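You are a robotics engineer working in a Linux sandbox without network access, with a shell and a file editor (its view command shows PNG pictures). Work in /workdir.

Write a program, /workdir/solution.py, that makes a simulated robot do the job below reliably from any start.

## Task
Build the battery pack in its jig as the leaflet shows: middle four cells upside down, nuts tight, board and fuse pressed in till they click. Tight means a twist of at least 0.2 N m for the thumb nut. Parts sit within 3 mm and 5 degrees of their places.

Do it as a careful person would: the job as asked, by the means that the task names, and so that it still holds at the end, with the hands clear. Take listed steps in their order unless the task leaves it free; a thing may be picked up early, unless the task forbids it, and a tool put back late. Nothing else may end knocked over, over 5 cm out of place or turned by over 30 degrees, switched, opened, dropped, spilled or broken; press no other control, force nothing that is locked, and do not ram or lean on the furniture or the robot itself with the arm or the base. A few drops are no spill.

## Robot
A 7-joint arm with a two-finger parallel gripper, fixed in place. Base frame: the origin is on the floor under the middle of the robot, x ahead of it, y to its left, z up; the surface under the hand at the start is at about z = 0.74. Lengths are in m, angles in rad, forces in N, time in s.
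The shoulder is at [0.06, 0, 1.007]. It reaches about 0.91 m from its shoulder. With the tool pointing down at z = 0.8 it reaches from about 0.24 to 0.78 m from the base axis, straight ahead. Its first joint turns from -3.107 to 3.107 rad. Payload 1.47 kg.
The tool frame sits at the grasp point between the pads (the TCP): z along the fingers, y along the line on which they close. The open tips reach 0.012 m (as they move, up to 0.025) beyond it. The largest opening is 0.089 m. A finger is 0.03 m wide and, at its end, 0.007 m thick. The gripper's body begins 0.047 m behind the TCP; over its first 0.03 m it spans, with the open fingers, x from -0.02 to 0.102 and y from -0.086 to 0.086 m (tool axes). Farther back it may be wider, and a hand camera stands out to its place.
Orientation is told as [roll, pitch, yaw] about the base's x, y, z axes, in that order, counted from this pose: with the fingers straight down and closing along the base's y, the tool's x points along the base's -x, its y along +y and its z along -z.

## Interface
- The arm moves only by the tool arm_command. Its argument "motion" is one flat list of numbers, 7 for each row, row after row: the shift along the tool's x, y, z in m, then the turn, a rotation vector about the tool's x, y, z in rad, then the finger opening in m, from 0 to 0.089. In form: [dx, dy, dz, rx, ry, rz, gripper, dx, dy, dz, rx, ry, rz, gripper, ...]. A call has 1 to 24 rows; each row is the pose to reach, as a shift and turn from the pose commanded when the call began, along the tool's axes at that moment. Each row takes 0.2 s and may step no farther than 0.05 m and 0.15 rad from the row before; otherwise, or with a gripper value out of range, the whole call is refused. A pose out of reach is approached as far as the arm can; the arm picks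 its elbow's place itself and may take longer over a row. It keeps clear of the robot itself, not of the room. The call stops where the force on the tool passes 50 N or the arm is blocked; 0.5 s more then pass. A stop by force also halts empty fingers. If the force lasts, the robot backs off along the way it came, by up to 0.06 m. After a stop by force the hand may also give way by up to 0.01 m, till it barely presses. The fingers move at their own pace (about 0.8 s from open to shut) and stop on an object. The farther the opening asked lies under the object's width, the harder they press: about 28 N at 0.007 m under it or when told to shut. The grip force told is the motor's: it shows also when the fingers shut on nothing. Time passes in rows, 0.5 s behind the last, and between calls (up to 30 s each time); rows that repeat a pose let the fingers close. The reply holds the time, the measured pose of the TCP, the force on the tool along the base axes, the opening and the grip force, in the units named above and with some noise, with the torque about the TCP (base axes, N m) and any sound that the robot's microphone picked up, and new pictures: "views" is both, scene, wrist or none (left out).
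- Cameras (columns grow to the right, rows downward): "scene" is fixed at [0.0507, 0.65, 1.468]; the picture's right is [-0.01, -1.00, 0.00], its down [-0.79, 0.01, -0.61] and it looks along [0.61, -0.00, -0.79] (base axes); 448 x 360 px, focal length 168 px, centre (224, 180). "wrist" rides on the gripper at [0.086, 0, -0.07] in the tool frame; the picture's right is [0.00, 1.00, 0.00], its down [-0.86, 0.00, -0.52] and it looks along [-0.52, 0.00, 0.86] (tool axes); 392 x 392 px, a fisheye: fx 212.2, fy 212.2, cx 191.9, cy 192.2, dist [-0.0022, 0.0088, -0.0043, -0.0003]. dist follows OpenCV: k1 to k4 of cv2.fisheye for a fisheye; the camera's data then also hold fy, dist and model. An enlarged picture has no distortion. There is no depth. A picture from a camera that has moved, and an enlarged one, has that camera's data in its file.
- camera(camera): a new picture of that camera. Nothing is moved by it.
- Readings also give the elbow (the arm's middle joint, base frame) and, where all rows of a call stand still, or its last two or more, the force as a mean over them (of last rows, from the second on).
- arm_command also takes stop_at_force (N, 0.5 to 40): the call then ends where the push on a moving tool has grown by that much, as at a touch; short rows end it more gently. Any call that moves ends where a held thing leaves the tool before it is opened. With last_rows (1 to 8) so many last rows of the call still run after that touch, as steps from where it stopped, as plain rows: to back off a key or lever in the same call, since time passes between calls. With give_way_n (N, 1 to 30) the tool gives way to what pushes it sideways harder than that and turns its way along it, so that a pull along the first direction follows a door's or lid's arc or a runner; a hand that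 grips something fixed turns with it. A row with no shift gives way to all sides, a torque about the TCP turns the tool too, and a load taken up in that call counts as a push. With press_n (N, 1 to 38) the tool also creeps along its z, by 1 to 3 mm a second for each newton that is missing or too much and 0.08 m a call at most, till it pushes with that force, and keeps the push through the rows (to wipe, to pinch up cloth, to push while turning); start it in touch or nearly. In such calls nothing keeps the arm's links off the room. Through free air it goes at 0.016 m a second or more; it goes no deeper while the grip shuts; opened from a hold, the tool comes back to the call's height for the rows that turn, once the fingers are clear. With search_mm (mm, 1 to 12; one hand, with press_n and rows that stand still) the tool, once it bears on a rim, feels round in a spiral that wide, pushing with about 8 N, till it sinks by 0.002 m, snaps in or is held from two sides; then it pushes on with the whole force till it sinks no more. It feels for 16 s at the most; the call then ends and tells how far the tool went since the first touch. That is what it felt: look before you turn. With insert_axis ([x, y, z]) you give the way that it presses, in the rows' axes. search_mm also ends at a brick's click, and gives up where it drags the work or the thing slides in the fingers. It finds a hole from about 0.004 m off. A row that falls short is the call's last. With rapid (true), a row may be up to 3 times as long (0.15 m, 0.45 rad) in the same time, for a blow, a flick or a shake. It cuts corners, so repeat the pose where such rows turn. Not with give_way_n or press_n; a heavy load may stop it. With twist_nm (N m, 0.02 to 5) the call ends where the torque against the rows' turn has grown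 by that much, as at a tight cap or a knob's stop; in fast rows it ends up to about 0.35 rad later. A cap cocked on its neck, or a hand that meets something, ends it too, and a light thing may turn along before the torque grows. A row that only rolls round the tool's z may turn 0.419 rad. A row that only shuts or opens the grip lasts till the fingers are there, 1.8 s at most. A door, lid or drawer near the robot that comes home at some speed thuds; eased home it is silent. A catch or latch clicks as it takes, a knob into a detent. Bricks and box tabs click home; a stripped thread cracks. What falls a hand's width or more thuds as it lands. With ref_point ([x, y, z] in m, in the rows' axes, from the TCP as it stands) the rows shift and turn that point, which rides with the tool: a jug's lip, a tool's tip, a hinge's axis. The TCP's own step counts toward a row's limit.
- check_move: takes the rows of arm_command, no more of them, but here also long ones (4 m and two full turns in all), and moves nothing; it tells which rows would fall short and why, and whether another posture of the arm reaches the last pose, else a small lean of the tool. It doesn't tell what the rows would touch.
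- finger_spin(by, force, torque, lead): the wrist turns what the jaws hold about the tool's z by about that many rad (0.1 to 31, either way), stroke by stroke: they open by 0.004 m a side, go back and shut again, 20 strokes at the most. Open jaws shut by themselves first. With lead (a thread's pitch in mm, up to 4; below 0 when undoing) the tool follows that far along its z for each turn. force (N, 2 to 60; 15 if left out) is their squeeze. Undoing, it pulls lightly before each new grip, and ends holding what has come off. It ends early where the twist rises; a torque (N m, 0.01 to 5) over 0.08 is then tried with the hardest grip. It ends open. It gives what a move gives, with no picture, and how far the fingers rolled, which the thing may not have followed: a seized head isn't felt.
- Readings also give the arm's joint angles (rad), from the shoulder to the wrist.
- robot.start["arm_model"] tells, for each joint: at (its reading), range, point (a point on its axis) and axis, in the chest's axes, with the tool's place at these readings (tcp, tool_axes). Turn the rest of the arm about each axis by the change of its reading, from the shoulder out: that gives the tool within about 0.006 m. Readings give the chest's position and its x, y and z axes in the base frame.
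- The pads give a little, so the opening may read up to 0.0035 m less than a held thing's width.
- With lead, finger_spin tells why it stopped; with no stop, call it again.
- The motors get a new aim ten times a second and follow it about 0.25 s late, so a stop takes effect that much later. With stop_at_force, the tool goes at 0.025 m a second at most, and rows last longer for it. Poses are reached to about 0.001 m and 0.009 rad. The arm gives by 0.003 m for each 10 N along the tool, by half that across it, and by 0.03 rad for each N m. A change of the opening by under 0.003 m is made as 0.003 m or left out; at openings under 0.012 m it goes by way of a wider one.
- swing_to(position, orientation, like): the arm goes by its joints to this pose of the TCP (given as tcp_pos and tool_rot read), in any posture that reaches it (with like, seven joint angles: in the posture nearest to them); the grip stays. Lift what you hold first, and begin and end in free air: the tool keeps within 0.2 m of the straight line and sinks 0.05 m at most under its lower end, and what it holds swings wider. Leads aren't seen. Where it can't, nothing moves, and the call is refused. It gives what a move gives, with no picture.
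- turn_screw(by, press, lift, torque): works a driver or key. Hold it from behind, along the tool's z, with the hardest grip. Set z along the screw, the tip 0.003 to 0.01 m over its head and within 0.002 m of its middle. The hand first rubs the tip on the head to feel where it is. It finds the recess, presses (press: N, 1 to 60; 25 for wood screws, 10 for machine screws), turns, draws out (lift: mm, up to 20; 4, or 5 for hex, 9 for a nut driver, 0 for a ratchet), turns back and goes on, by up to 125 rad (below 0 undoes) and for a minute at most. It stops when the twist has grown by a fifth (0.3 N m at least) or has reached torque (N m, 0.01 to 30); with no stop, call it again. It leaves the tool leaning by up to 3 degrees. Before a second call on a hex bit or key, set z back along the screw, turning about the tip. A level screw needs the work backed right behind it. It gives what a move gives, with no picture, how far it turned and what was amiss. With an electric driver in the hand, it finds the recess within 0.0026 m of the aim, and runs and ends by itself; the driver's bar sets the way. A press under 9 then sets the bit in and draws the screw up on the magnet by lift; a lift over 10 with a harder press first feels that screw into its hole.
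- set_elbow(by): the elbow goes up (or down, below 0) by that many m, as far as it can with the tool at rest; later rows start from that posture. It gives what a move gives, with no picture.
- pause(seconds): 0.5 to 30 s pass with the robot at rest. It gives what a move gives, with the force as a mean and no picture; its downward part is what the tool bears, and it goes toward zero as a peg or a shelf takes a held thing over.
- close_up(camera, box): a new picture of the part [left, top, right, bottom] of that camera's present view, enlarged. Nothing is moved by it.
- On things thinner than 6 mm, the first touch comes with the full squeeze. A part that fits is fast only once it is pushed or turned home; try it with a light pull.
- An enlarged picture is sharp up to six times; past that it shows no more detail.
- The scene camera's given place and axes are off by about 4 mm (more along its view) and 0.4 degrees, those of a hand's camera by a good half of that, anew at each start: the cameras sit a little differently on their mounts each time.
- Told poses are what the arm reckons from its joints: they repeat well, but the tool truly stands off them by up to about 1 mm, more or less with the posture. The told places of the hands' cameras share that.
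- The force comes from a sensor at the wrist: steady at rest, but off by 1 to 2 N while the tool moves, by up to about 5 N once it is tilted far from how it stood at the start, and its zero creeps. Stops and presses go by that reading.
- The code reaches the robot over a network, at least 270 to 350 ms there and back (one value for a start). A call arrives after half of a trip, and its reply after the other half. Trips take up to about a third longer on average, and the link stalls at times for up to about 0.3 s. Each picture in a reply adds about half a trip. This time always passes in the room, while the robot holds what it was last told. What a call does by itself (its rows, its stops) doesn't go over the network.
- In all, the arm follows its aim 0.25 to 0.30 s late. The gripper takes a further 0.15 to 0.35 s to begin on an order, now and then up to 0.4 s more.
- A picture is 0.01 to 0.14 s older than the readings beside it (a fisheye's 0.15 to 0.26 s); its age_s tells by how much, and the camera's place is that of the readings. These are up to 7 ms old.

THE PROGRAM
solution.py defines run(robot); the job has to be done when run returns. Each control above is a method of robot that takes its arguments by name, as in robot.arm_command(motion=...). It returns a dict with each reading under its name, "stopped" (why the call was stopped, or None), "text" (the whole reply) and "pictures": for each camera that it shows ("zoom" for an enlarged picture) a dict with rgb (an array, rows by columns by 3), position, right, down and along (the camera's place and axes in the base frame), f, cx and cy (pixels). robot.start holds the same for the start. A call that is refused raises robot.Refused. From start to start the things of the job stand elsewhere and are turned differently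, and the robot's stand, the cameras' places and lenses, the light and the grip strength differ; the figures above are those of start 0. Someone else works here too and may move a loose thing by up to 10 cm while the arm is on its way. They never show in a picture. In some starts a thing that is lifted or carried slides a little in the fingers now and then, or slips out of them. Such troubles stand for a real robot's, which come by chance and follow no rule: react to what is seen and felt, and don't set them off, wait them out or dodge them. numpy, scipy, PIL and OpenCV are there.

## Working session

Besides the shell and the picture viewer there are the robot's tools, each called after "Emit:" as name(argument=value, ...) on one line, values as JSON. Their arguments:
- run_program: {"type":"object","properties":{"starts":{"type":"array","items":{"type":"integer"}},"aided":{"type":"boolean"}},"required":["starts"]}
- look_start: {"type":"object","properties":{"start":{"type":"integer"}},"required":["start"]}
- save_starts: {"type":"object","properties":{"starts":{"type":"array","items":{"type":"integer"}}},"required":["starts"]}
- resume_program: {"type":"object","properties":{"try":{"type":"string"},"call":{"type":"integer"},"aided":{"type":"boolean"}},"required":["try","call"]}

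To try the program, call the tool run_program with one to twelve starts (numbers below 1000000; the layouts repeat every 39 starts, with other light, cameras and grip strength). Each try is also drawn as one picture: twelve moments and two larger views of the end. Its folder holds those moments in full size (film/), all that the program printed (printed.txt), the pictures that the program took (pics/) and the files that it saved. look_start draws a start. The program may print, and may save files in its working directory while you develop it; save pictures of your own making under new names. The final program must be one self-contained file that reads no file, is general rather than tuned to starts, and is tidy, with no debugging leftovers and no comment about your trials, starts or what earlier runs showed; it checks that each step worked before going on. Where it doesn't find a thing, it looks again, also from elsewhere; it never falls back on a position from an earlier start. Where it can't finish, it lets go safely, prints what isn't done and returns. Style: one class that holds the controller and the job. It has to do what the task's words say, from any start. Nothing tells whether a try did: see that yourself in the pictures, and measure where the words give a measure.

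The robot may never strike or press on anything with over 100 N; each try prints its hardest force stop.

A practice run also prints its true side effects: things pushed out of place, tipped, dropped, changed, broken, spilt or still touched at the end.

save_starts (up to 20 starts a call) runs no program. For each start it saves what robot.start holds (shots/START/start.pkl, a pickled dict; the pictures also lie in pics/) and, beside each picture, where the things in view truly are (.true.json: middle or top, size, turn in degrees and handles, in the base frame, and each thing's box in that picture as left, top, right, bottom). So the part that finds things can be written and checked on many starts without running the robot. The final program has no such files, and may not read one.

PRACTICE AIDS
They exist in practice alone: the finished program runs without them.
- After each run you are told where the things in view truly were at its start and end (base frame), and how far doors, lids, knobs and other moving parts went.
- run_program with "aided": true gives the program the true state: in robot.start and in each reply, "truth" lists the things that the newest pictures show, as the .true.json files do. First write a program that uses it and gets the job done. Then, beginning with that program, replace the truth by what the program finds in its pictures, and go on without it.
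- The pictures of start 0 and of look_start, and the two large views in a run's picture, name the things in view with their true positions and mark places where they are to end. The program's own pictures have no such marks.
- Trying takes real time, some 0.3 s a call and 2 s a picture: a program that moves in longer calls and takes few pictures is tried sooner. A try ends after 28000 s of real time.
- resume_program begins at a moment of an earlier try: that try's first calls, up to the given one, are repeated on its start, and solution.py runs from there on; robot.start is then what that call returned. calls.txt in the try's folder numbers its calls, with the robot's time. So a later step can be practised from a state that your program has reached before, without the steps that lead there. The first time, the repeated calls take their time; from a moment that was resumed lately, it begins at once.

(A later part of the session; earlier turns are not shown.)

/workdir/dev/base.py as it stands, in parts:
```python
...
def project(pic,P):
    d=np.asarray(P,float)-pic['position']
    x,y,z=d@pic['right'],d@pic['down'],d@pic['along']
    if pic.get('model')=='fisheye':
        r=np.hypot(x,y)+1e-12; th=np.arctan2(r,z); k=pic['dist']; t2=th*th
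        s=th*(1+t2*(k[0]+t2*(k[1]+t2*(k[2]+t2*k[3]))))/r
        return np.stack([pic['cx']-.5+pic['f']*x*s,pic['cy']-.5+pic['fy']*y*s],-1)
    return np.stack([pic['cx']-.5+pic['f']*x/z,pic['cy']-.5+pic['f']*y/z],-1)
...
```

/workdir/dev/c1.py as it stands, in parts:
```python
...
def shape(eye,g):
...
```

```bash
cd /workdir; mkdir -p src
cat > src/1_geom.py <<'EOF'
"""Builds the battery pack in its jig, in the order of the leaflet.

The parts are found by colour in the wrist camera's pictures and then measured by fitting their
edges. Poses are 4 x 4 matrices in the base frame. A part's frame has z up as the part sits in the
pack, x towards the pack's red end and its origin in the middle of its foot.
"""
from functools import lru_cache
from types import SimpleNamespace

import cv2
import numpy as np
from numpy.linalg import inv, norm
from scipy.spatial.transform import Rotation

MM = 0.001
TABLE = 0.74
OPEN = 0.089
FINGERS_DOWN = np.diag([-1.0, 1.0, -1.0])


# ---------------------------------------------------------------- geometry

def twist(v):
    """The pose that shifts by v[:3] and turns by the rotation vector v[3:]."""
    T = np.eye(4)
    T[:3, :3] = cv2.Rodrigues(np.array(v[3:], float))[0]
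    T[:3, 3] = v[:3]
    return T


def untwist(T):
    return np.r_[T[:3, 3], Rotation.from_matrix(T[:3, :3]).as_rotvec()]


def pose(x=0.0, y=0.0, z=0.0, yaw=0.0):
    return twist([x, y, z, 0, 0, yaw])


def pitch(degrees):
    return twist([0, 0, 0, 0, np.radians(degrees), 0])


def raised(T, by):
    return pose(z=by) @ T


def apply(T, points):
    return np.asarray(points) @ T[:3, :3].T + T[:3, 3]


def wrap(angle):
    return (angle + np.pi) % (2 * np.pi) - np.pi


def yaw_of(T):
    """The way that a frame's x points, told by its y, which stays level when it is tilted."""
    return np.arctan2(-T[0, 1], T[1, 1])


def apart(A, B):
    return norm(A[:2, 3] - B[:2, 3])


def tool_pose(x, y, z, heading, tilt=0.0):
    """Fingers down and the camera towards heading; a tilt (degrees) lifts the camera's side."""
    return pose(x, y, z, heading + np.pi) @ pitch(180 + tilt)


def heading_of(tool):
    return wrap(yaw_of(tool) + np.pi)


def turns(count):
    return np.arange(count) * 2 * np.pi / count


def box(x0, x1, y0, y1, z0, z1, rounding=0.0):
    """A solid, given in mm: its middle, half sizes and the radius of its upright edges, in m."""
    low, high = np.array([x0, y0, z0]) * MM, np.array([x1, y1, z1]) * MM
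    return (low + high) / 2, (high - low) / 2, rounding * MM


def distance_to(solid, points):
    middle, half, rounding = solid
    q = np.abs(points - middle) - half
    x, y, z = q[:, 0] + rounding, q[:, 1] + rounding, q[:, 2]
    side = np.hypot(np.maximum(x, 0), np.maximum(y, 0)) + np.minimum(np.maximum(x, y), 0) - rounding
    return np.hypot(np.maximum(side, 0), np.maximum(z, 0)) + np.minimum(np.maximum(side, z), 0)


def hides(solid, eye, points):
    """Which of the points the solid hides from the eye."""
    middle, half, rounding = solid
    half = half - np.array([rounding, rounding, 0]) * 0.15
    way = points - eye + 1e-12
    a, b = (middle - half - eye) / way, (middle + half - eye) / way
    enter, leave = np.minimum(a, b).max(-1), np.maximum(a, b).min(-1)
    return (enter < leave) & (enter > 0) & (enter < 1 - MM / norm(way, axis=-1))


def skin(solid, spacing):
    """Points spread over a solid's faces."""
    middle, half, _ = solid
    axes = [np.linspace(-h, h, int(np.ceil(2 * h / spacing)) + 1) for h in half]
    points = np.stack(np.meshgrid(*axes), -1).reshape(-1, 3)
    return points[(np.abs(points) > half - 1e-9).any(1)] + middle


# ---------------------------------------------------------------- the hand

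def tip_of(gap):
    """How far the fingertips, which swing on links, reach beyond the TCP at this opening."""
    return np.sqrt(0.055 ** 2 - (gap / 2 - 0.009) ** 2) - 0.030


def hand_solids(gap):
    """The fingers (first four), their links and the gripper's body, in the tool frame."""
    h, t = gap / 2 / MM, tip_of(gap) / MM
    solids = []
    for width, thick, z0, z1 in ((15, 7, t - 18, t), (16, 11, t - 40, t - 18),
                                 (18, 24, t - 58, t - 40), (20, 42, -77, t - 58)):
        solids += [box(-width, width, h, h + thick, z0, z1), box(-width, width, -h - thick, -h, z0, z1)]
    return solids + [box(-22, 22, -50, 50, -77, -42), box(-38, 38, -55, 55, -170, -52)]


@lru_cache(maxsize=None)
def hand_skin(gap):
    """Points on the fingers, and points on the rest of the hand, its camera and the wrist."""
    solids = hand_solids(gap)
    rest = [skin(s, 0.015) for s in solids[4:] + [box(55, 104, -28, 28, -120, -55)]]
    rest += [skin(box(-45, 45, -45, 45, -220, -170), 0.03), skin(box(-90, 90, -90, 90, -330, -220), 0.06)]
    return np.vstack([skin(s, 0.004) for s in solids[:4]]), np.vstack(rest)


def top_grasp(width, height, along=0.0):
    """The tool in a part's frame, closing along y with its fingertips at this height."""
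    return tool_pose(along, 0, height + tip_of(width), 0)


def slant_grasp(width, tilt, height, depth):
    """The tool in the frame of a part that it holds by one corner of its fingers.

    With the part LYING, the tool has this tilt, and the corner is its lowest point: at this height
    on the part's z axis and by depth below it.
    """
    tool = tool_pose(0, 0, 0, np.pi if tilt > 0 else 0, tilt)
    corner = apply(tool, [-np.sign(tilt) * 0.015, 0, tip_of(width)])
    return inv(LYING) @ pose(*(np.array([height, 0, -depth]) - corner)) @ tool


LYING = pitch(90)

EOF
cat > src/2_parts.py <<'EOF'

# ---------------------------------------------------------------- the parts
#
# A part has marks (points, with the colours that they show) to find it by, and edges to measure it
# by. An edge point is a row: place, tangent, outward direction and the colour step that is expected
# from outside to inside (ANY where it isn't known). All sizes here are in mm.

MAT, GREY, DARK, RED, ORANGE, YELLOW, BLUE, TEAL, OTHER = (1 << k for k in range(9))
ANY = np.zeros(3)
BRIGHTER = np.ones(3) / 3
REDDER = np.array([1.0, -0.6, -0.4])
BLUER = np.array([0.0, -1.0, 1.0])
PALER = np.array([0.0, 0.4, 0.6])

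POCKETS = [(x, y) for x in np.arange(-62.5, 63, 25) for y in (12.5, -12.5)]
STUDS = (-96, 96)


def but(colours):
    return 511 & ~colours


def grid(xs, ys, zs):
    return np.array([(x, y, z) for x in xs for y in ys for z in zs], float) * MM


def circle(radius, z, count=8):
    return np.c_[radius * np.cos(turns(count)), radius * np.sin(turns(count)), np.full(count, z)] * MM


def border(hx, hy, z, nx, ny):
    return np.vstack([grid(np.linspace(-hx, hx, nx), (-hy, hy), [z]),
                      grid((-hx, hx), np.linspace(-hy, hy, ny + 2)[1:-1], [z])])


def edge_rows(points, tangent, outward, step):
    return np.hstack([np.broadcast_to(v, points.shape) for v in (points * MM, tangent, outward, step)])


def line(a, b, outward, step, count):
    a, b = np.array(a, float), np.array(b, float)
    points = a + np.outer(np.arange(1, count + 1) / (count + 1), b - a)
    return edge_rows(points, (b - a) / norm(b - a), outward, step)


def ring(x, y, z, radius, step, count=16):
    out = circle(1 / MM, 0, count)
    return edge_rows(out * radius + [x, y, z], np.cross([0, 0, 1], out), out, step)


def rect(x0, x1, y0, y1, z, step, nx, ny):
    return np.vstack([line((x0, y0, z), (x1, y0, z), (0, -1, 0), step, nx),
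                      line((x0, y1, z), (x1, y1, z), (0, 1, 0), step, nx),
                      line((x0, y0, z), (x0, y1, z), (-1, 0, 0), step, ny),
                      line((x1, y0, z), (x1, y1, z), (1, 0, 0), step, ny)])


def outline(low, high, eye, step, counts):
    """The edges of a block that stand against the background; counts for those along x, y and z."""
    ends, rows = np.array([low, high], float), [np.zeros((0, 12))]
    for k in np.nonzero(counts)[0]:
        i, j = (k + 1) % 3, (k + 2) % 3
        for si, sj in ((0, 0), (0, 1), (1, 0), (1, 1)):
            a, b, out = ends[0].copy(), ends[1].copy(), np.zeros(3)
            a[i] = b[i] = ends[si, i]
            a[j] = b[j] = ends[sj, j]
            out[i], out[j] = 2 * si - 1, 2 * sj - 1
            if ((eye - a)[i] * out[i] > 0) != ((eye - a)[j] * out[j] > 0):
                rows.append(line(a, b, out, step, counts[k]))
    return np.vstack(rows)


def flanks(x, y, z0, z1, radius, eye, step, count):
    """The two lines along which an upright cylinder stands against the background."""
    way = eye[:2] - [x, y]
    if norm(way) < 1.5 * radius:
        return np.zeros((0, 12))
    angles = np.arctan2(way[1], way[0]) + np.array([-1, 1]) * np.arccos(radius / norm(way))
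    outs = np.c_[np.cos(angles), np.sin(angles), [0, 0]]
    return np.vstack([line(o * radius + [x, y, z0], o * radius + [x, y, z1], o, step, count) for o in outs])


def facing(rows, eye):
    return rows[((eye * MM - rows[:, :3]) * rows[:, 6:9]).sum(1) > 0]


def jig_edges(eye):
    rows = [rect(104, 111, -26, 26, 25.8, REDDER, 2, 14)]
    rows += [ring(x, y, 25.8, 12.1, -BRIGHTER, 12) for x, y in POCKETS]
    for k, x in zip((-1, 1), STUDS):
        rows += [flanks(x, 0, 68, 90, 2.9, eye, ANY, 6), ring(x, 0, 62.8, 5.9, ANY, 12),
                 line((-105, 28 * k, 25.8), (105, 28 * k, 25.8), (0, k, 0), ANY, 20)]
    return rows


def cell_end(z, plus):
    if plus:
        return [ring(0, 0, z, 9.55, REDDER, 24), ring(0, 0, z, 4.3, PALER, 12)]
    return [ring(0, 0, z, 7.2, BRIGHTER, 24)]


def cell_edges(eye, plus_up):
    rows = [flanks(0, 0, 2, 68, 10.45, eye, ANY, 14)]
    for z, plus, seen in ((69.6, plus_up, eye[2] > 80), (0.4, not plus_up, eye[2] < -10)):
        rows += cell_end(z, plus) if seen else [facing(ring(0, 0, z, 10.3, ANY, 24), eye)]
    return rows


def upper_edges(eye):
    return [outline((-112, -28, 0), (112, 28, 14), eye, ANY, (24, 8, 0)),
            rect(104, 111, -26, 26, 14, REDDER, 2, 12),
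            rect(-75, 23.8, -25, 25, 14, ANY, 10, 8), rect(26.2, 75, -25, 25, 14, ANY, 5, 8),
            *[ring(x, 0, 14, 3.55, ANY, 10) for x in STUDS]]


def strip_edges(eye, half):
    rows = [rect(-half, half, -23.9, 23.9, 1.4, REDDER, int(half / 2), 12)]
    if abs(eye[1]) > 0.1 * eye[2]:
        y = np.sign(eye[1])
        rows += [line((-5.5, y, 20), (5.5, y, 20), (0, 0, 1), -BRIGHTER, 8),
                 line((8 * y, y, 4), (8 * y, y, 17), (y, 0, 0), -BRIGHTER, 6),
                 line((-8 * y, y, 4), (-8 * y, y, 17), (-y, 0, 0), -BRIGHTER, 6)]
    return rows


def lid_edges(eye):
    return [outline((-112, -28, 0), (112, 28, 5), eye, ANY, (24, 8, 0)),
            rect(105, 111, -26, 26, 5, np.array([0, -1, 0]), 2, 12),
            *[rect(x - 9.6, x + 9.6, -2.6, 2.6, 5, ANY, 6, 2) for x in (-25, 50)],
            *[ring(x, 0, 5, 3.55, ANY, 10) for x in STUDS]]


def nut_edges(eye):
    return [ring(0, 0, 15, 12.1, ANY, 28), ring(0, 0, 15, 3.35, ANY, 14)]


def board_edges(eye):
    rows = [outline((-52, -22, 4), (52, 22, 5.6), eye, BLUER, (22, 10, 0))]
    rows += [line((-23, 13.1 * k, 18.8), (1, 13.1 * k, 18.8), (0, k, 0), BRIGHTER, 6) for k in (-1, 1)]
    rows += [rect(x - 8, x + 8, y - 0.8, y + 0.8, 10.8, np.array([1, 0, -0.3]), 4, 1)
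             for x in (-37.5, 37.5) for y in (-3.5, 3.5)]
    return rows


def fuse_edges(eye):
    rows = [outline((-2.0, -9.2, 6.6), (2.0, 9.2, 16.5), eye, REDDER, (0, 0, 8))]
    head = outline((-2.6, -9.55, 16.7), (2.6, 9.55, 18.9), eye, REDDER, (3, 12, 0))
    rows.append(head[head[:, 8] > 0])
    for y in (-4.6, 4.6):
        blade = outline((-0.3, y - 2.65, 0), (0.3, y + 2.65, 6.5), eye, ANY, (0, 4, 4))
        blade = blade[blade[:, 8] <= 0]
        rows.append(blade[~hides(box(-2.1, 2.1, -9.3, 9.3, 6.5, 19), eye * MM, blade[:, :3])])
    return rows


def leaflet_edges(eye):
    return [line((-215, 0, 2), (215, 0, 2), (0, -1, 0), BRIGHTER, 30),
            *[line((215 * k, 0, 2), (215 * k, 70, 133), (k, 0, 0), BRIGHTER, 10) for k in (-1, 1)]]


def part(name, edges, solids, marks, width=0.0, symmetry=1):
    return SimpleNamespace(name=name, edges=edges, solids=solids, marks=marks, width=width * MM,
                           symmetry=symmetry, top=max(m[2] + h[2] for m, h, _ in solids))


def strip(name, half):
    return part(name, lambda eye: strip_edges(eye, half),
                [box(-half, half, -24, 24, 0, 1.5), box(-8, 8, -1, 1, 0, 20)],
                [(border(half - 4, 20, 1.5, int(half / 5), 3), ORANGE),
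                 (grid((-half - 4, half + 4), (-16, -8, 0, 8, 16), [1.5]), but(ORANGE)),
                 (grid(np.linspace(6 - half, half - 6, 6), (-28, 28), [1.5]), but(ORANGE))], 2, 2)


def cell(name, plus_up, end_marks):
    return part(name, lambda eye: cell_edges(eye, plus_up), [box(-10.5, 10.5, -10.5, 10.5, 0, 70, 10.5)],
                end_marks, 21, 0)


JIG = part("jig", jig_edges,
           [box(-140, 140, -40, 40, -8, 5), box(-120, 120, -37, 37, 0, 12), box(-112, 112, -28, 28, 0, 26),
            *[box(x - 6, x + 6, -6, 6, 0, 63, 6) for x in STUDS],
            *[box(x - 3, x + 3, -3, 3, 0, 93, 3) for x in STUDS]],
           [(grid([107.5], (-20, -14, 14, 20), [26]), RED),
            (grid((-104, -84, 84), (-20, -14, 14, 20), [26]), DARK),
            (grid((-132, 132), (-14, -7, 7, 14), [0]), GREY),
            (grid((-90, -45, 0, 45, 90), (-56, 56), [5]), but(DARK))])
LEAFLET = part("leaflet", leaflet_edges,
               [box(-218, 218, 0.53 * z - 1, 160, z, z + 30) for z in range(0, 270, 30)],
               [(grid(np.linspace(-190, 190, 9), [4], [8]), GREY),
                (np.vstack([grid((-207, 207), [0.53 * z], [z]) for z in (15, 35, 55, 75)]), GREY),
                (grid(np.linspace(-200, 200, 11), [-14], [0]), MAT),
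                (np.vstack([grid((-230, 230), [0.53 * z - 4], [z]) for z in (5, 20, 35)]), MAT)])
TRAY = part("tray", lambda eye: [outline((-87, -66, 0), (87, 66, 21), eye, BRIGHTER, (20, 16, 0))],
            [box(-87, 87, -66, 66, 0, 21)],
            [(border(82, 61, 21, 7, 4), GREY), (grid((-42, 0, 42), (-21, 21), [21]), but(MAT)),
             (grid((-98, 98), (-40, -20, 0, 20, 40), [10]), but(GREY)),
             (grid((-60, -30, 0, 30, 60), (-77, 77), [10]), but(GREY))], symmetry=2)
REST = part("lid rest", None, [box(-90, 150, -20, 20, -18, 0)], [])
CELL = cell("cell", True, [(circle(7, 70), RED), (circle(1.5, 70, 4), GREY), (circle(13.5, 70), but(RED))])
TURNED_CELL = cell("upside-down cell", False,
                   [(circle(4.5, 70), GREY), (circle(9, 70), DARK | TEAL), (circle(13.5, 70), MAT | TEAL | DARK)])
LYING_CELL_MARKS = [(grid([-9], (-5, 5), np.linspace(6, 64, 8)), TEAL),
                    (grid([0], (-15, 15), np.linspace(6, 64, 6)), but(TEAL)),
                    (grid([0], (-4, 4), (-9, 79)), but(TEAL))]
UPPER = part("upper cell holder", upper_edges, [box(-112, 112, -28, 28, 0, 14)],
             [(grid([107.5], (-20, -10, 0, 10, 20), [14]), RED),
              (grid((-106, -85, 85), (-21, -12, 12, 21), [14]), GREY),
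              (grid((-50, -25, 0, 50), [0], [9]), GREY),
              (border(121, 37, 7, 8, 2), but(GREY))], 56)
LONG_STRIP, SHORT_STRIP = strip("long copper strip", 48.2), strip("short copper strip", 23.2)
LID = part("clamp lid", lid_edges, [box(-112, 112, -28, 28, 0, 5)],
           [(grid([108], (-20, -10, 0, 10, 20), [5]), RED),
            (grid(np.linspace(-106, 96, 8), (-21, 21), [5]), YELLOW),
            (border(119, 35, 3, 8, 2), but(YELLOW))], 56)
NUT = part("thumb nut", nut_edges, [box(-13, 13, -13, 13, 0, 15, 13)],
           [(circle(8.5, 15, 10), YELLOW), (circle(17, 15, 10), but(YELLOW | GREY))], 26, 0)
BOARD = part("circuit board", board_edges,
             [box(-52, 52, -22, 22, 0, 5.6), box(-23, 1, -13.1, 13.1, 0, 18.8), box(9.5, 19.5, -12, 12, 0, 14.8)],
             [(np.vstack([grid((-47, -36, 36, 47), (-17, 17), [5.6]), grid((-48, 48), (-10, 10), [5.6])]), BLUE),
              (grid((-19, -11, -3), (-9, 0, 9), [17]), GREY), (grid([14.5], (-8, -3, 3, 8), [14.8]), DARK),
              (border(57, 27, 4, 6, 2), but(BLUE))], 26.2)
FUSE = part("fuse", fuse_edges, [box(-2.8, 2.8, -9.6, 9.6, 6.5, 19), box(-0.4, 0.4, -7.3, 7.3, 0, 6.5)],
            [(grid([-2], (-6.5, 0, 6.5), (9, 12.5, 16.5)), ORANGE), (grid([0], (-4.6, 4.6), (1.8, 3.6)), GREY),
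             (np.vstack([grid([0], (-13.5, 13.5), (9, 16)), grid([0], (-5, 5), (1.5, 23))]), but(ORANGE))], 19, 2)

FUSE_LYING = pose(z=2.2 * MM) @ pitch(87.5) @ pose(z=-12 * MM)
CELL_LYING = pose(z=10.5 * MM) @ LYING @ pose(z=-35 * MM)

# The ways in which things are looked for: part, its pose over the surface, heights of that surface,
# marks, and the number of equal turns (0 where it is round).
SOUGHT = [(LEAFLET, np.eye(4), [0], LEAFLET.marks, 1), (JIG, np.eye(4), [8], JIG.marks, 1),
          (TRAY, np.eye(4), [0], TRAY.marks, 2), (UPPER, np.eye(4), [0], UPPER.marks, 1),
          (LID, np.eye(4), [18, 0], LID.marks, 1), (BOARD, np.eye(4), [0], BOARD.marks, 1),
          (LONG_STRIP, np.eye(4), [0], LONG_STRIP.marks, 2), (SHORT_STRIP, np.eye(4), [0], SHORT_STRIP.marks, 2),
          (NUT, np.eye(4), [0], NUT.marks, 0), (FUSE, FUSE_LYING, [0], FUSE.marks, 1),
          (CELL, np.eye(4), [3], CELL.marks, 0), (TURNED_CELL, np.eye(4), [0], TURNED_CELL.marks, 0),
          (CELL, CELL_LYING, [0], LYING_CELL_MARKS, 2)]

EOF
cat > src/3_vision.py <<'EOF'

# ---------------------------------------------------------------- pictures

MAT_COLOUR = np.array([76, 130, 102]) / 255
PLAN_REACH = 0.42


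def camera_pose(picture):
    T = np.eye(4)
    T[:3, :3] = Rotation.from_matrix(np.c_[picture["right"], picture["down"], picture["along"]]).as_matrix()
    T[:3, 3] = picture["position"]
    return T


def make_view(picture, camera):
    return SimpleNamespace(image=picture["rgb"].astype(np.float32) / 255, camera=camera, blockers=[],
                           f=np.array([picture["f"], picture.get("fy", picture["f"])]),
                           centre=np.array([picture["cx"], picture["cy"]]) - 0.5,
                           dist=picture["dist"] if picture.get("model") == "fisheye" else None)


def bent(dist, angle):
    return np.polyval([*dist[::-1], 1], angle ** 2)


def project(view, points):
    p = (points - view.camera[:3, 3]) @ view.camera[:3, :3]
    if view.dist is None:
        return view.centre + view.f * p[..., :2] / np.maximum(p[..., 2:], 1e-6)
    radius = norm(p[..., :2], axis=-1, keepdims=True) + 1e-12
    angle = np.arctan2(radius, p[..., 2:])
    return view.centre + view.f * p[..., :2] / radius * angle * bent(view.dist, np.minimum(angle, 1.3))


def rays(view, pixels):
    """Unit rays through these pixels, in the camera's axes."""
    xy = (pixels - view.centre) / view.f
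    radius = norm(xy, axis=-1, keepdims=True) + 1e-12
    angle = np.arctan(radius) if view.dist is None else radius / bent(view.dist, radius / bent(view.dist, radius))
    return np.concatenate([xy / radius * np.sin(angle), np.cos(angle)], -1)


def in_picture(view, points):
    pixels = project(view, points)
    inside = (pixels > 4).all(-1) & (pixels < np.array(view.image.shape[1::-1]) - 5).all(-1)
    return inside if view.dist is None else inside & (norm(pixels - view.centre, axis=-1) < 1.0 * view.f[0])


def in_sight(view, points, owner=None):
    """Which points are in the picture and hidden by nothing that is known, but for their owner."""
    seen = in_picture(view, points)
    for thing, T, solids in view.blockers:
        if thing is not owner or thing is None:
            back = inv(T)
            eye, local = apply(back, view.camera[:3, 3]), apply(back, points)
            for solid in solids:
                seen &= ~hides(solid, eye, local)
    return seen


def colours_of(image):
    """The colour class of each pixel, with the green mat as the standard for cast and exposure."""
    r, g, b = np.moveaxis(image, -1, 0)
    green = (g > 1.3 * r) & (g > 1.08 * b) & (g > 0.2)
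    if green.sum() > 2000:
        image = image * (MAT_COLOUR / np.median(image[green], 0)).astype(np.float32)
    hue, strength, value = np.moveaxis(cv2.cvtColor(image, cv2.COLOR_RGB2HSV), -1, 0)
    classes = np.array([RED, ORANGE, YELLOW, OTHER, MAT, TEAL, BLUE, OTHER, RED], np.uint16)
    colours = classes[np.digitize(hue, [11, 36, 70, 115, 170, 203, 250, 330])]
    colours[strength < 0.23] = GREY
    colours[(value < 0.2) | ((value < 0.38) & (strength < 0.3))] = DARK
    return colours


def plan_of(view, hidden):
    """The picture's colours laid out on the table's plane, a mm to a pixel; 0 where nothing shows."""
    steps = np.arange(-PLAN_REACH, PLAN_REACH, MM)
    x, y = np.meshgrid(steps + view.camera[0, 3], steps + view.camera[1, 3], indexing="ij")
    pixels = project(view, np.stack([x, y, np.full_like(x, TABLE)], -1)).astype(np.float32)
    shown = cv2.remap((~hidden).astype(np.uint8), pixels, None, cv2.INTER_NEAREST) > 0
    image = cv2.remap(cv2.GaussianBlur(view.image, (0, 0), 0.5), pixels, None, cv2.INTER_LINEAR)
    colours = colours_of(image * shown[..., None]) * shown
    colours[[0, -1]] = colours[:, [0, -1]] = 0
    return colours


def match(view, marks, spots, yaws):
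    """How well marks (at their true heights) agree with the view's plan, for each spot and yaw."""
    eye, score = view.camera[:3, 3], 1.0
    for points, colours in marks:
        turned = (points[:, 0] + 1j * points[:, 1]) * np.exp(1j * yaws)[:, None]
        scale = (eye[2] - TABLE) / np.maximum(eye[2] - points[:, 2], 0.01) / MM
        at = (turned + (spots - eye[:2]) @ [[1], [1j]]) * scale + (PLAN_REACH / MM + 0.5) * (1 + 1j)
        last = len(view.plan) - 1
        shown = view.plan[np.clip(at.real, 0, last).astype(int), np.clip(at.imag, 0, last).astype(int)]
        score = score * ((shown & colours) > 0).sum(1) / np.maximum((shown > 0).sum(1), 0.75 * len(points))
    return score


def candidates(view, marks, rest, symmetry, least):
    """Poses, best first, at which the marks of a thing resting in this way agree with the view."""
    marks = [(apply(rest, points), colours) for points, colours in marks]
    (anchor, *_), colour = marks[0]
    size = max(norm(points[:, :2], axis=1).max() for points, _ in marks)
    stride = int(np.clip(size / 0.012, 2, 6))
    area = (view.plan & colour > 0).astype(np.uint8)
    if size > 0.03:
        area -= cv2.erode(area, np.ones((19, 19), np.uint8))
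    eye = view.camera[:3, 3]
    seeds = np.argwhere(area[::stride, ::stride]) * stride * MM - PLAN_REACH
    seeds = seeds * (eye[2] - anchor[2]) / (eye[2] - TABLE) + eye[:2]
    count = int(np.clip(size / 0.0012, 24, 120)) // symmetry if symmetry else 1
    yaws = np.repeat(turns(count) / max(symmetry, 1), len(seeds))
    arm = (anchor[0] + 1j * anchor[1]) * np.exp(1j * yaws)
    spots, score = np.tile(seeds, (count, 1)) - np.c_[arm.real, arm.imag], np.ones(len(yaws))
    for group in marks:
        score = score * match(view, [group], spots, yaws)
        spots, yaws, score = spots[score > least], yaws[score > least], score[score > least]
    found = []
    while len(score) and len(found) < 20:
        best = score.argmax()
        near = norm(spots - spots[best], axis=1) < max(0.5 * size, 0.012)
        turn = wrap((yaws - yaws[best]) * symmetry) / max(symmetry, 1)
        alike = near & (score > 0.85 * score[best]) & (np.abs(turn) < 0.4)
        found.append((score[best], pose(*spots[alike].mean(0), 0, yaws[best] + turn[alike].mean()) @ rest))
        spots, yaws, score = spots[~near], yaws[~near], score[~near]
    return found


def trace(view, thing, T, reach):
    """Seeks a thing's edges in a view, within reach (m) of where the pose T puts them.

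    Gives the edge points that are in sight, for each the normal (camera axes) of the plane of sight
    through the edge that was found, and whether one was found.
    """
    eye = view.camera[:3, 3]
    rows = np.vstack(thing.part.edges(apply(inv(T), eye) / MM))
    rows = rows[in_sight(view, apply(T, rows[:, :3]), thing)]
    if not len(rows):
        return rows[:, :3], rows[:, :3], np.zeros(0, bool)
    points = apply(T, rows[:, :3])
    pixels = project(view, points)
    along = project(view, points + 1e-4 * rows[:, 3:6] @ T[:3, :3].T) - pixels
    along /= norm(along, axis=1, keepdims=True) + 1e-12
    across = along[:, ::-1] * [1, -1]
    outward = project(view, points + 1e-4 * rows[:, 6:9] @ T[:3, :3].T) - pixels
    across *= np.where((outward * across).sum(1, keepdims=True) < 0, -1, 1)
    reach = max(1.5, reach * view.f[0] / norm(points - eye, axis=1).mean())
    offsets = np.arange(-reach - 1.5, reach + 1.6, 0.5)
    at = pixels[:, None] + offsets[:, None] * across[:, None]
    profile = sum(cv2.remap(view.image, (at + k * along[:, None]).astype(np.float32), None, cv2.INTER_CUBIC)
                  for k in (-1, 0, 1)) / 3
    step, offsets = profile[:, :-4] - profile[:, 4:], offsets[3:-3]
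    step = np.where(rows[:, 9:].any(1)[:, None], (step * rows[:, None, 9:]).sum(2), norm(step, axis=2) / 1.7)
    before, here, after = step[:, :-2], step[:, 1:-1], step[:, 2:]
    peaks = here * (here >= before) * (here > after)
    best = np.arange(len(rows)), (peaks * np.exp(-0.5 * (offsets / reach) ** 2)).argmax(1)
    bend = np.minimum(before[best] - 2 * here[best] + after[best], -1e-6)
    hit = pixels + (offsets[best[1]] + np.clip((before[best] - after[best]) / bend, -1, 1) / 4)[:, None] * across
    normals = np.cross(rays(view, hit - along), rays(view, hit + along))
    return rows[:, :3], normals / (norm(normals, axis=1, keepdims=True) + 1e-12), peaks[best] > 0.035


def misses(view, T, points, normals):
    """By how many pixels points miss their planes of sight, and how a twist of the base frame about
    its origin changes that."""
    points, normals = apply(T, points), normals @ view.camera[:3, :3].T
    way = points - view.camera[:3, 3]
    scale = view.f[0] / norm(way, axis=1)
    return (way * normals).sum(1) * scale, points, normals * scale[:, None]


def slopes(frame, points, normals):
    """The change of the misses with a twist of the points in this frame."""
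    return np.c_[normals @ frame[:3, :3], np.cross(points - frame[:3, 3], normals) @ frame[:3, :3]]


def weights(view, miss, found, points, reach):
    width = np.maximum(0.6, 0.35 * reach * view.f[0] / norm(points - view.camera[:3, 3], axis=1))
    return found / (1 + (miss / width) ** 2) ** 2 / width ** 2


def fit(views, thing, T, slack, reach=0.004, frame=None):
    """Fits a thing's edges to views, from the pose T on. Gives the pose and the share of edges met.

    slack tells how far it may shift and turn on each axis of the frame (else: level, at the thing).
    """
    frame = pose(*T[:3, 3]) if frame is None else frame
    stiffness, change = 1 / np.maximum(slack, 1e-7) ** 2, np.zeros(6)
    start, back = inv(frame) @ T, []
    for reach in np.geomspace(reach, 0.0005, 4):
        traces = [trace(view, thing, T, reach) for view in views]
        for _ in range(4):
            normal, pull, met = np.diag(stiffness), -stiffness * change, []
            for view, (local, normals, found) in zip(views, traces):
                miss, points, normals = misses(view, T, local, normals)
                J = slopes(frame @ pose(*change[:3]), points, normals)
                w = weights(view, miss, found, points, reach)
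                normal, pull = normal + J.T @ (J * w[:, None]), pull - J.T @ (w * miss)
                met += list(found & (np.abs(miss) < 0.6 + view.f[0] / 1500))
            change = change + np.linalg.solve(normal, pull)
            T = frame @ twist(change) @ start
    return T, sum(met) / max(len(met), 15)


def fit_mount(views, jig):
    """Fits the jig's pose and the error of the camera's mount to views from several sides.

    Each view also gets a small error of its own, as the arm doesn't stand quite where it reckons.
    """
    told, T, error = [view.camera for view in views], jig.pose, np.zeros((len(views) + 1, 6))
    slack = np.r_[[0.01] * 3, 1e-7, 1e-7, 0.05, [0.0015] * 3, [0.003] * 3,
                  np.tile([0.0002] * 3 + [0.0003] * 3, len(views))]
    for reach in (0.004, 0.003, 0.002, 0.001, 0.0006, 0.0005):
        traces = [trace(view, jig, T, reach) for view in views]
        for _ in range(4):
            normal, pull, met = np.diag(1 / slack ** 2), -np.r_[np.zeros(6), error.ravel()] / slack ** 2, []
            for k, (view, (local, normals, found)) in enumerate(zip(views, traces)):
                miss, points, normals = misses(view, T, local, normals)
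                J = np.zeros((len(miss), len(slack)))
                J[:, :6] = slopes(T, points, normals)
                J[:, 6:12] = J[:, 12 + 6 * k:18 + 6 * k] = -slopes(view.camera, points, normals)
                w = weights(view, miss, found, points, reach)
                normal, pull = normal + J.T @ (J * w[:, None]), pull - J.T @ (w * miss)
                met += list(found & (np.abs(miss) < 1))
            change = np.linalg.solve(normal, pull)
            T, error = T @ twist(change[:6]), error + change[6:].reshape(-1, 6)
            for view, camera, own in zip(views, told, error[1:]):
                view.camera = camera @ twist(error[0] + own)
    print('mount', (error * 1000).round(2))  #DBG
    return T, twist(error[0]), np.mean(met)

EOF
```

```text
(no output)
```

```bash
cd /workdir && ls -la . src dev && cat src/1_geom.py
```

```text
.:
total 48
drwxr-xr-x  8 agent agent 4096 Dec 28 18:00 .
drwxr-xr-x 22 root  root  4096 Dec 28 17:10 ..
drwxr-xr-x  2 agent agent 4096 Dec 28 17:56 dev
-rw-r--r--  1 agent agent  742 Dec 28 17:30 mont.py
drwxr-xr-x  2 agent agent 4096 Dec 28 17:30 pics
drwxr-xr-x  7 agent agent 4096 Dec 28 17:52 runs
drwxr-xr-x 22 agent agent 4096 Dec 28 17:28 shots
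-rw-r--r--  1 agent agent 7426 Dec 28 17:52 solution.py
drwxr-xr-x  2 agent agent 4096 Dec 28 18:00 src
drwxr-xr-x  3 agent agent 4096 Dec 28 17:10 start0

dev:
total 64
drwxr-xr-x 2 agent agent 4096 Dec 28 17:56 .
drwxr-xr-x 8 agent agent 4096 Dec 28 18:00 ..
-rw-r--r-- 1 agent agent 5686 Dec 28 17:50 base.py
-rw-r--r-- 1 agent agent 1209 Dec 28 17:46 c1.py
-rw-r--r-- 1 agent agent 3188 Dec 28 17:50 c2.py
-rw-r--r-- 1 agent agent 2448 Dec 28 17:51 c3.py
-rw-r--r-- 1 agent agent 1189 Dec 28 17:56 c4.py
-rw-r--r-- 1 agent agent  738 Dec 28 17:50 cal0.pkl
-rw-r--r-- 1 agent agent 1109 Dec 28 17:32 e1.py
-rw-r--r-- 1 agent agent 2278 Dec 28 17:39 e2.py
-rw-r--r-- 1 agent agent 1740 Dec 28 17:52 e3.py
-rw-r--r-- 1 agent agent  836 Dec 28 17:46 meas.py
-rw-r--r-- 1 agent agent 1216 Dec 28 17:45 show.py
-rw-r--r-- 1 agent agent 5111 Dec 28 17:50 v0.py

src:
total 40
drwxr-xr-x 2 agent agent  4096 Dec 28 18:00 .
drwxr-xr-x 8 agent agent  4096 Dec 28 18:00 ..
-rw-r--r-- 1 agent agent  5195 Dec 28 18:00 1_geom.py
-rw-r--r-- 1 agent agent 11697 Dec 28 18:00 2_parts.py
-rw-r--r-- 1 agent agent 11891 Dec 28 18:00 3_vision.py
"""Builds the battery pack in its jig, in the order of the leaflet.

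The parts are found by colour in the wrist camera's pictures and then measured by fitting their
edges. Poses are 4 x 4 matrices in the base frame. A part's frame has z up as the part sits in the
pack, x towards the pack's red end and its origin in the middle of its foot.
"""
from functools import lru_cache
from types import SimpleNamespace

import cv2
import numpy as np
from numpy.linalg import inv, norm
from scipy.spatial.transform import Rotation

MM = 0.001
TABLE = 0.74
OPEN = 0.089
FINGERS_DOWN = np.diag([-1.0, 1.0, -1.0])


# ---------------------------------------------------------------- geometry

def twist(v):
    """The pose that shifts by v[:3] and turns by the rotation vector v[3:]."""
    T = np.eye(4)
    T[:3, :3] = cv2.Rodrigues(np.array(v[3:], float))[0]
    T[:3, 3] = v[:3]
    return T


def untwist(T):
    return np.r_[T[:3, 3], Rotation.from_matrix(T[:3, :3]).as_rotvec()]


def pose(x=0.0, y=0.0, z=0.0, yaw=0.0):
    return twist([x, y, z, 0, 0, yaw])


def pitch(degrees):
    return twist([0, 0, 0, 0, np.radians(degrees), 0])


def raised(T, by):
    return pose(z=by) @ T


def apply(T, points):
    return np.asarray(points) @ T[:3, :3].T + T[:3, 3]


def wrap(angle):
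    return (angle + np.pi) % (2 * np.pi) - np.pi


def yaw_of(T):
    """The way that a frame's x points, told by its y, which stays level when it is tilted."""
    return np.arctan2(-T[0, 1], T[1, 1])


def apart(A, B):
    return norm(A[:2, 3] - B[:2, 3])


def tool_pose(x, y, z, heading, tilt=0.0):
    """Fingers down and the camera towards heading; a tilt (degrees) lifts the camera's side."""
    return pose(x, y, z, heading + np.pi) @ pitch(180 + tilt)


def heading_of(tool):
    return wrap(yaw_of(tool) + np.pi)


def turns(count):
    return np.arange(count) * 2 * np.pi / count


def box(x0, x1, y0, y1, z0, z1, rounding=0.0):
    """A solid, given in mm: its middle, half sizes and the radius of its upright edges, in m."""
    low, high = np.array([x0, y0, z0]) * MM, np.array([x1, y1, z1]) * MM
    return (low + high) / 2, (high - low) / 2, rounding * MM


def distance_to(solid, points):
    middle, half, rounding = solid
    q = np.abs(points - middle) - half
    x, y, z = q[:, 0] + rounding, q[:, 1] + rounding, q[:, 2]
    side = np.hypot(np.maximum(x, 0), np.maximum(y, 0)) + np.minimum(np.maximum(x, y), 0) - rounding
    return np.hypot(np.maximum(side, 0), np.maximum(z, 0)) + np.minimum(np.maximum(side, z), 0)


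def hides(solid, eye, points):
    """Which of the points the solid hides from the eye."""
    middle, half, rounding = solid
    half = half - np.array([rounding, rounding, 0]) * 0.15
    way = points - eye + 1e-12
    a, b = (middle - half - eye) / way, (middle + half - eye) / way
    enter, leave = np.minimum(a, b).max(-1), np.maximum(a, b).min(-1)
    return (enter < leave) & (enter > 0) & (enter < 1 - MM / norm(way, axis=-1))


def skin(solid, spacing):
    """Points spread over a solid's faces."""
    middle, half, _ = solid
    axes = [np.linspace(-h, h, int(np.ceil(2 * h / spacing)) + 1) for h in half]
    points = np.stack(np.meshgrid(*axes), -1).reshape(-1, 3)
    return points[(np.abs(points) > half - 1e-9).any(1)] + middle


# ---------------------------------------------------------------- the hand

def tip_of(gap):
    """How far the fingertips, which swing on links, reach beyond the TCP at this opening."""
    return np.sqrt(0.055 ** 2 - (gap / 2 - 0.009) ** 2) - 0.030


def hand_solids(gap):
    """The fingers (first four), their links and the gripper's body, in the tool frame."""
    h, t = gap / 2 / MM, tip_of(gap) / MM
    solids = []
    for width, thick, z0, z1 in ((15, 7, t - 18, t), (16, 11, t - 40, t - 18),
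                                 (18, 24, t - 58, t - 40), (20, 42, -77, t - 58)):
        solids += [box(-width, width, h, h + thick, z0, z1), box(-width, width, -h - thick, -h, z0, z1)]
    return solids + [box(-22, 22, -50, 50, -77, -42), box(-38, 38, -55, 55, -170, -52)]


@lru_cache(maxsize=None)
def hand_skin(gap):
    """Points on the fingers, and points on the rest of the hand, its camera and the wrist."""
    solids = hand_solids(gap)
    rest = [skin(s, 0.015) for s in solids[4:] + [box(55, 104, -28, 28, -120, -55)]]
    rest += [skin(box(-45, 45, -45, 45, -220, -170), 0.03), skin(box(-90, 90, -90, 90, -330, -220), 0.06)]
    return np.vstack([skin(s, 0.004) for s in solids[:4]]), np.vstack(rest)


def top_grasp(width, height, along=0.0):
    """The tool in a part's frame, closing along y with its fingertips at this height."""
    return tool_pose(along, 0, height + tip_of(width), 0)


def slant_grasp(width, tilt, height, depth):
    """The tool in the frame of a part that it holds by one corner of its fingers.

    With the part LYING, the tool has this tilt, and the corner is its lowest point: at this height
    on the part's z axis and by depth below it.
    """
    tool = tool_pose(0, 0, 0, np.pi if tilt > 0 else 0, tilt)
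    corner = apply(tool, [-np.sign(tilt) * 0.015, 0, tip_of(width)])
    return inv(LYING) @ pose(*(np.array([height, 0, -depth]) - corner)) @ tool


LYING = pitch(90)
```

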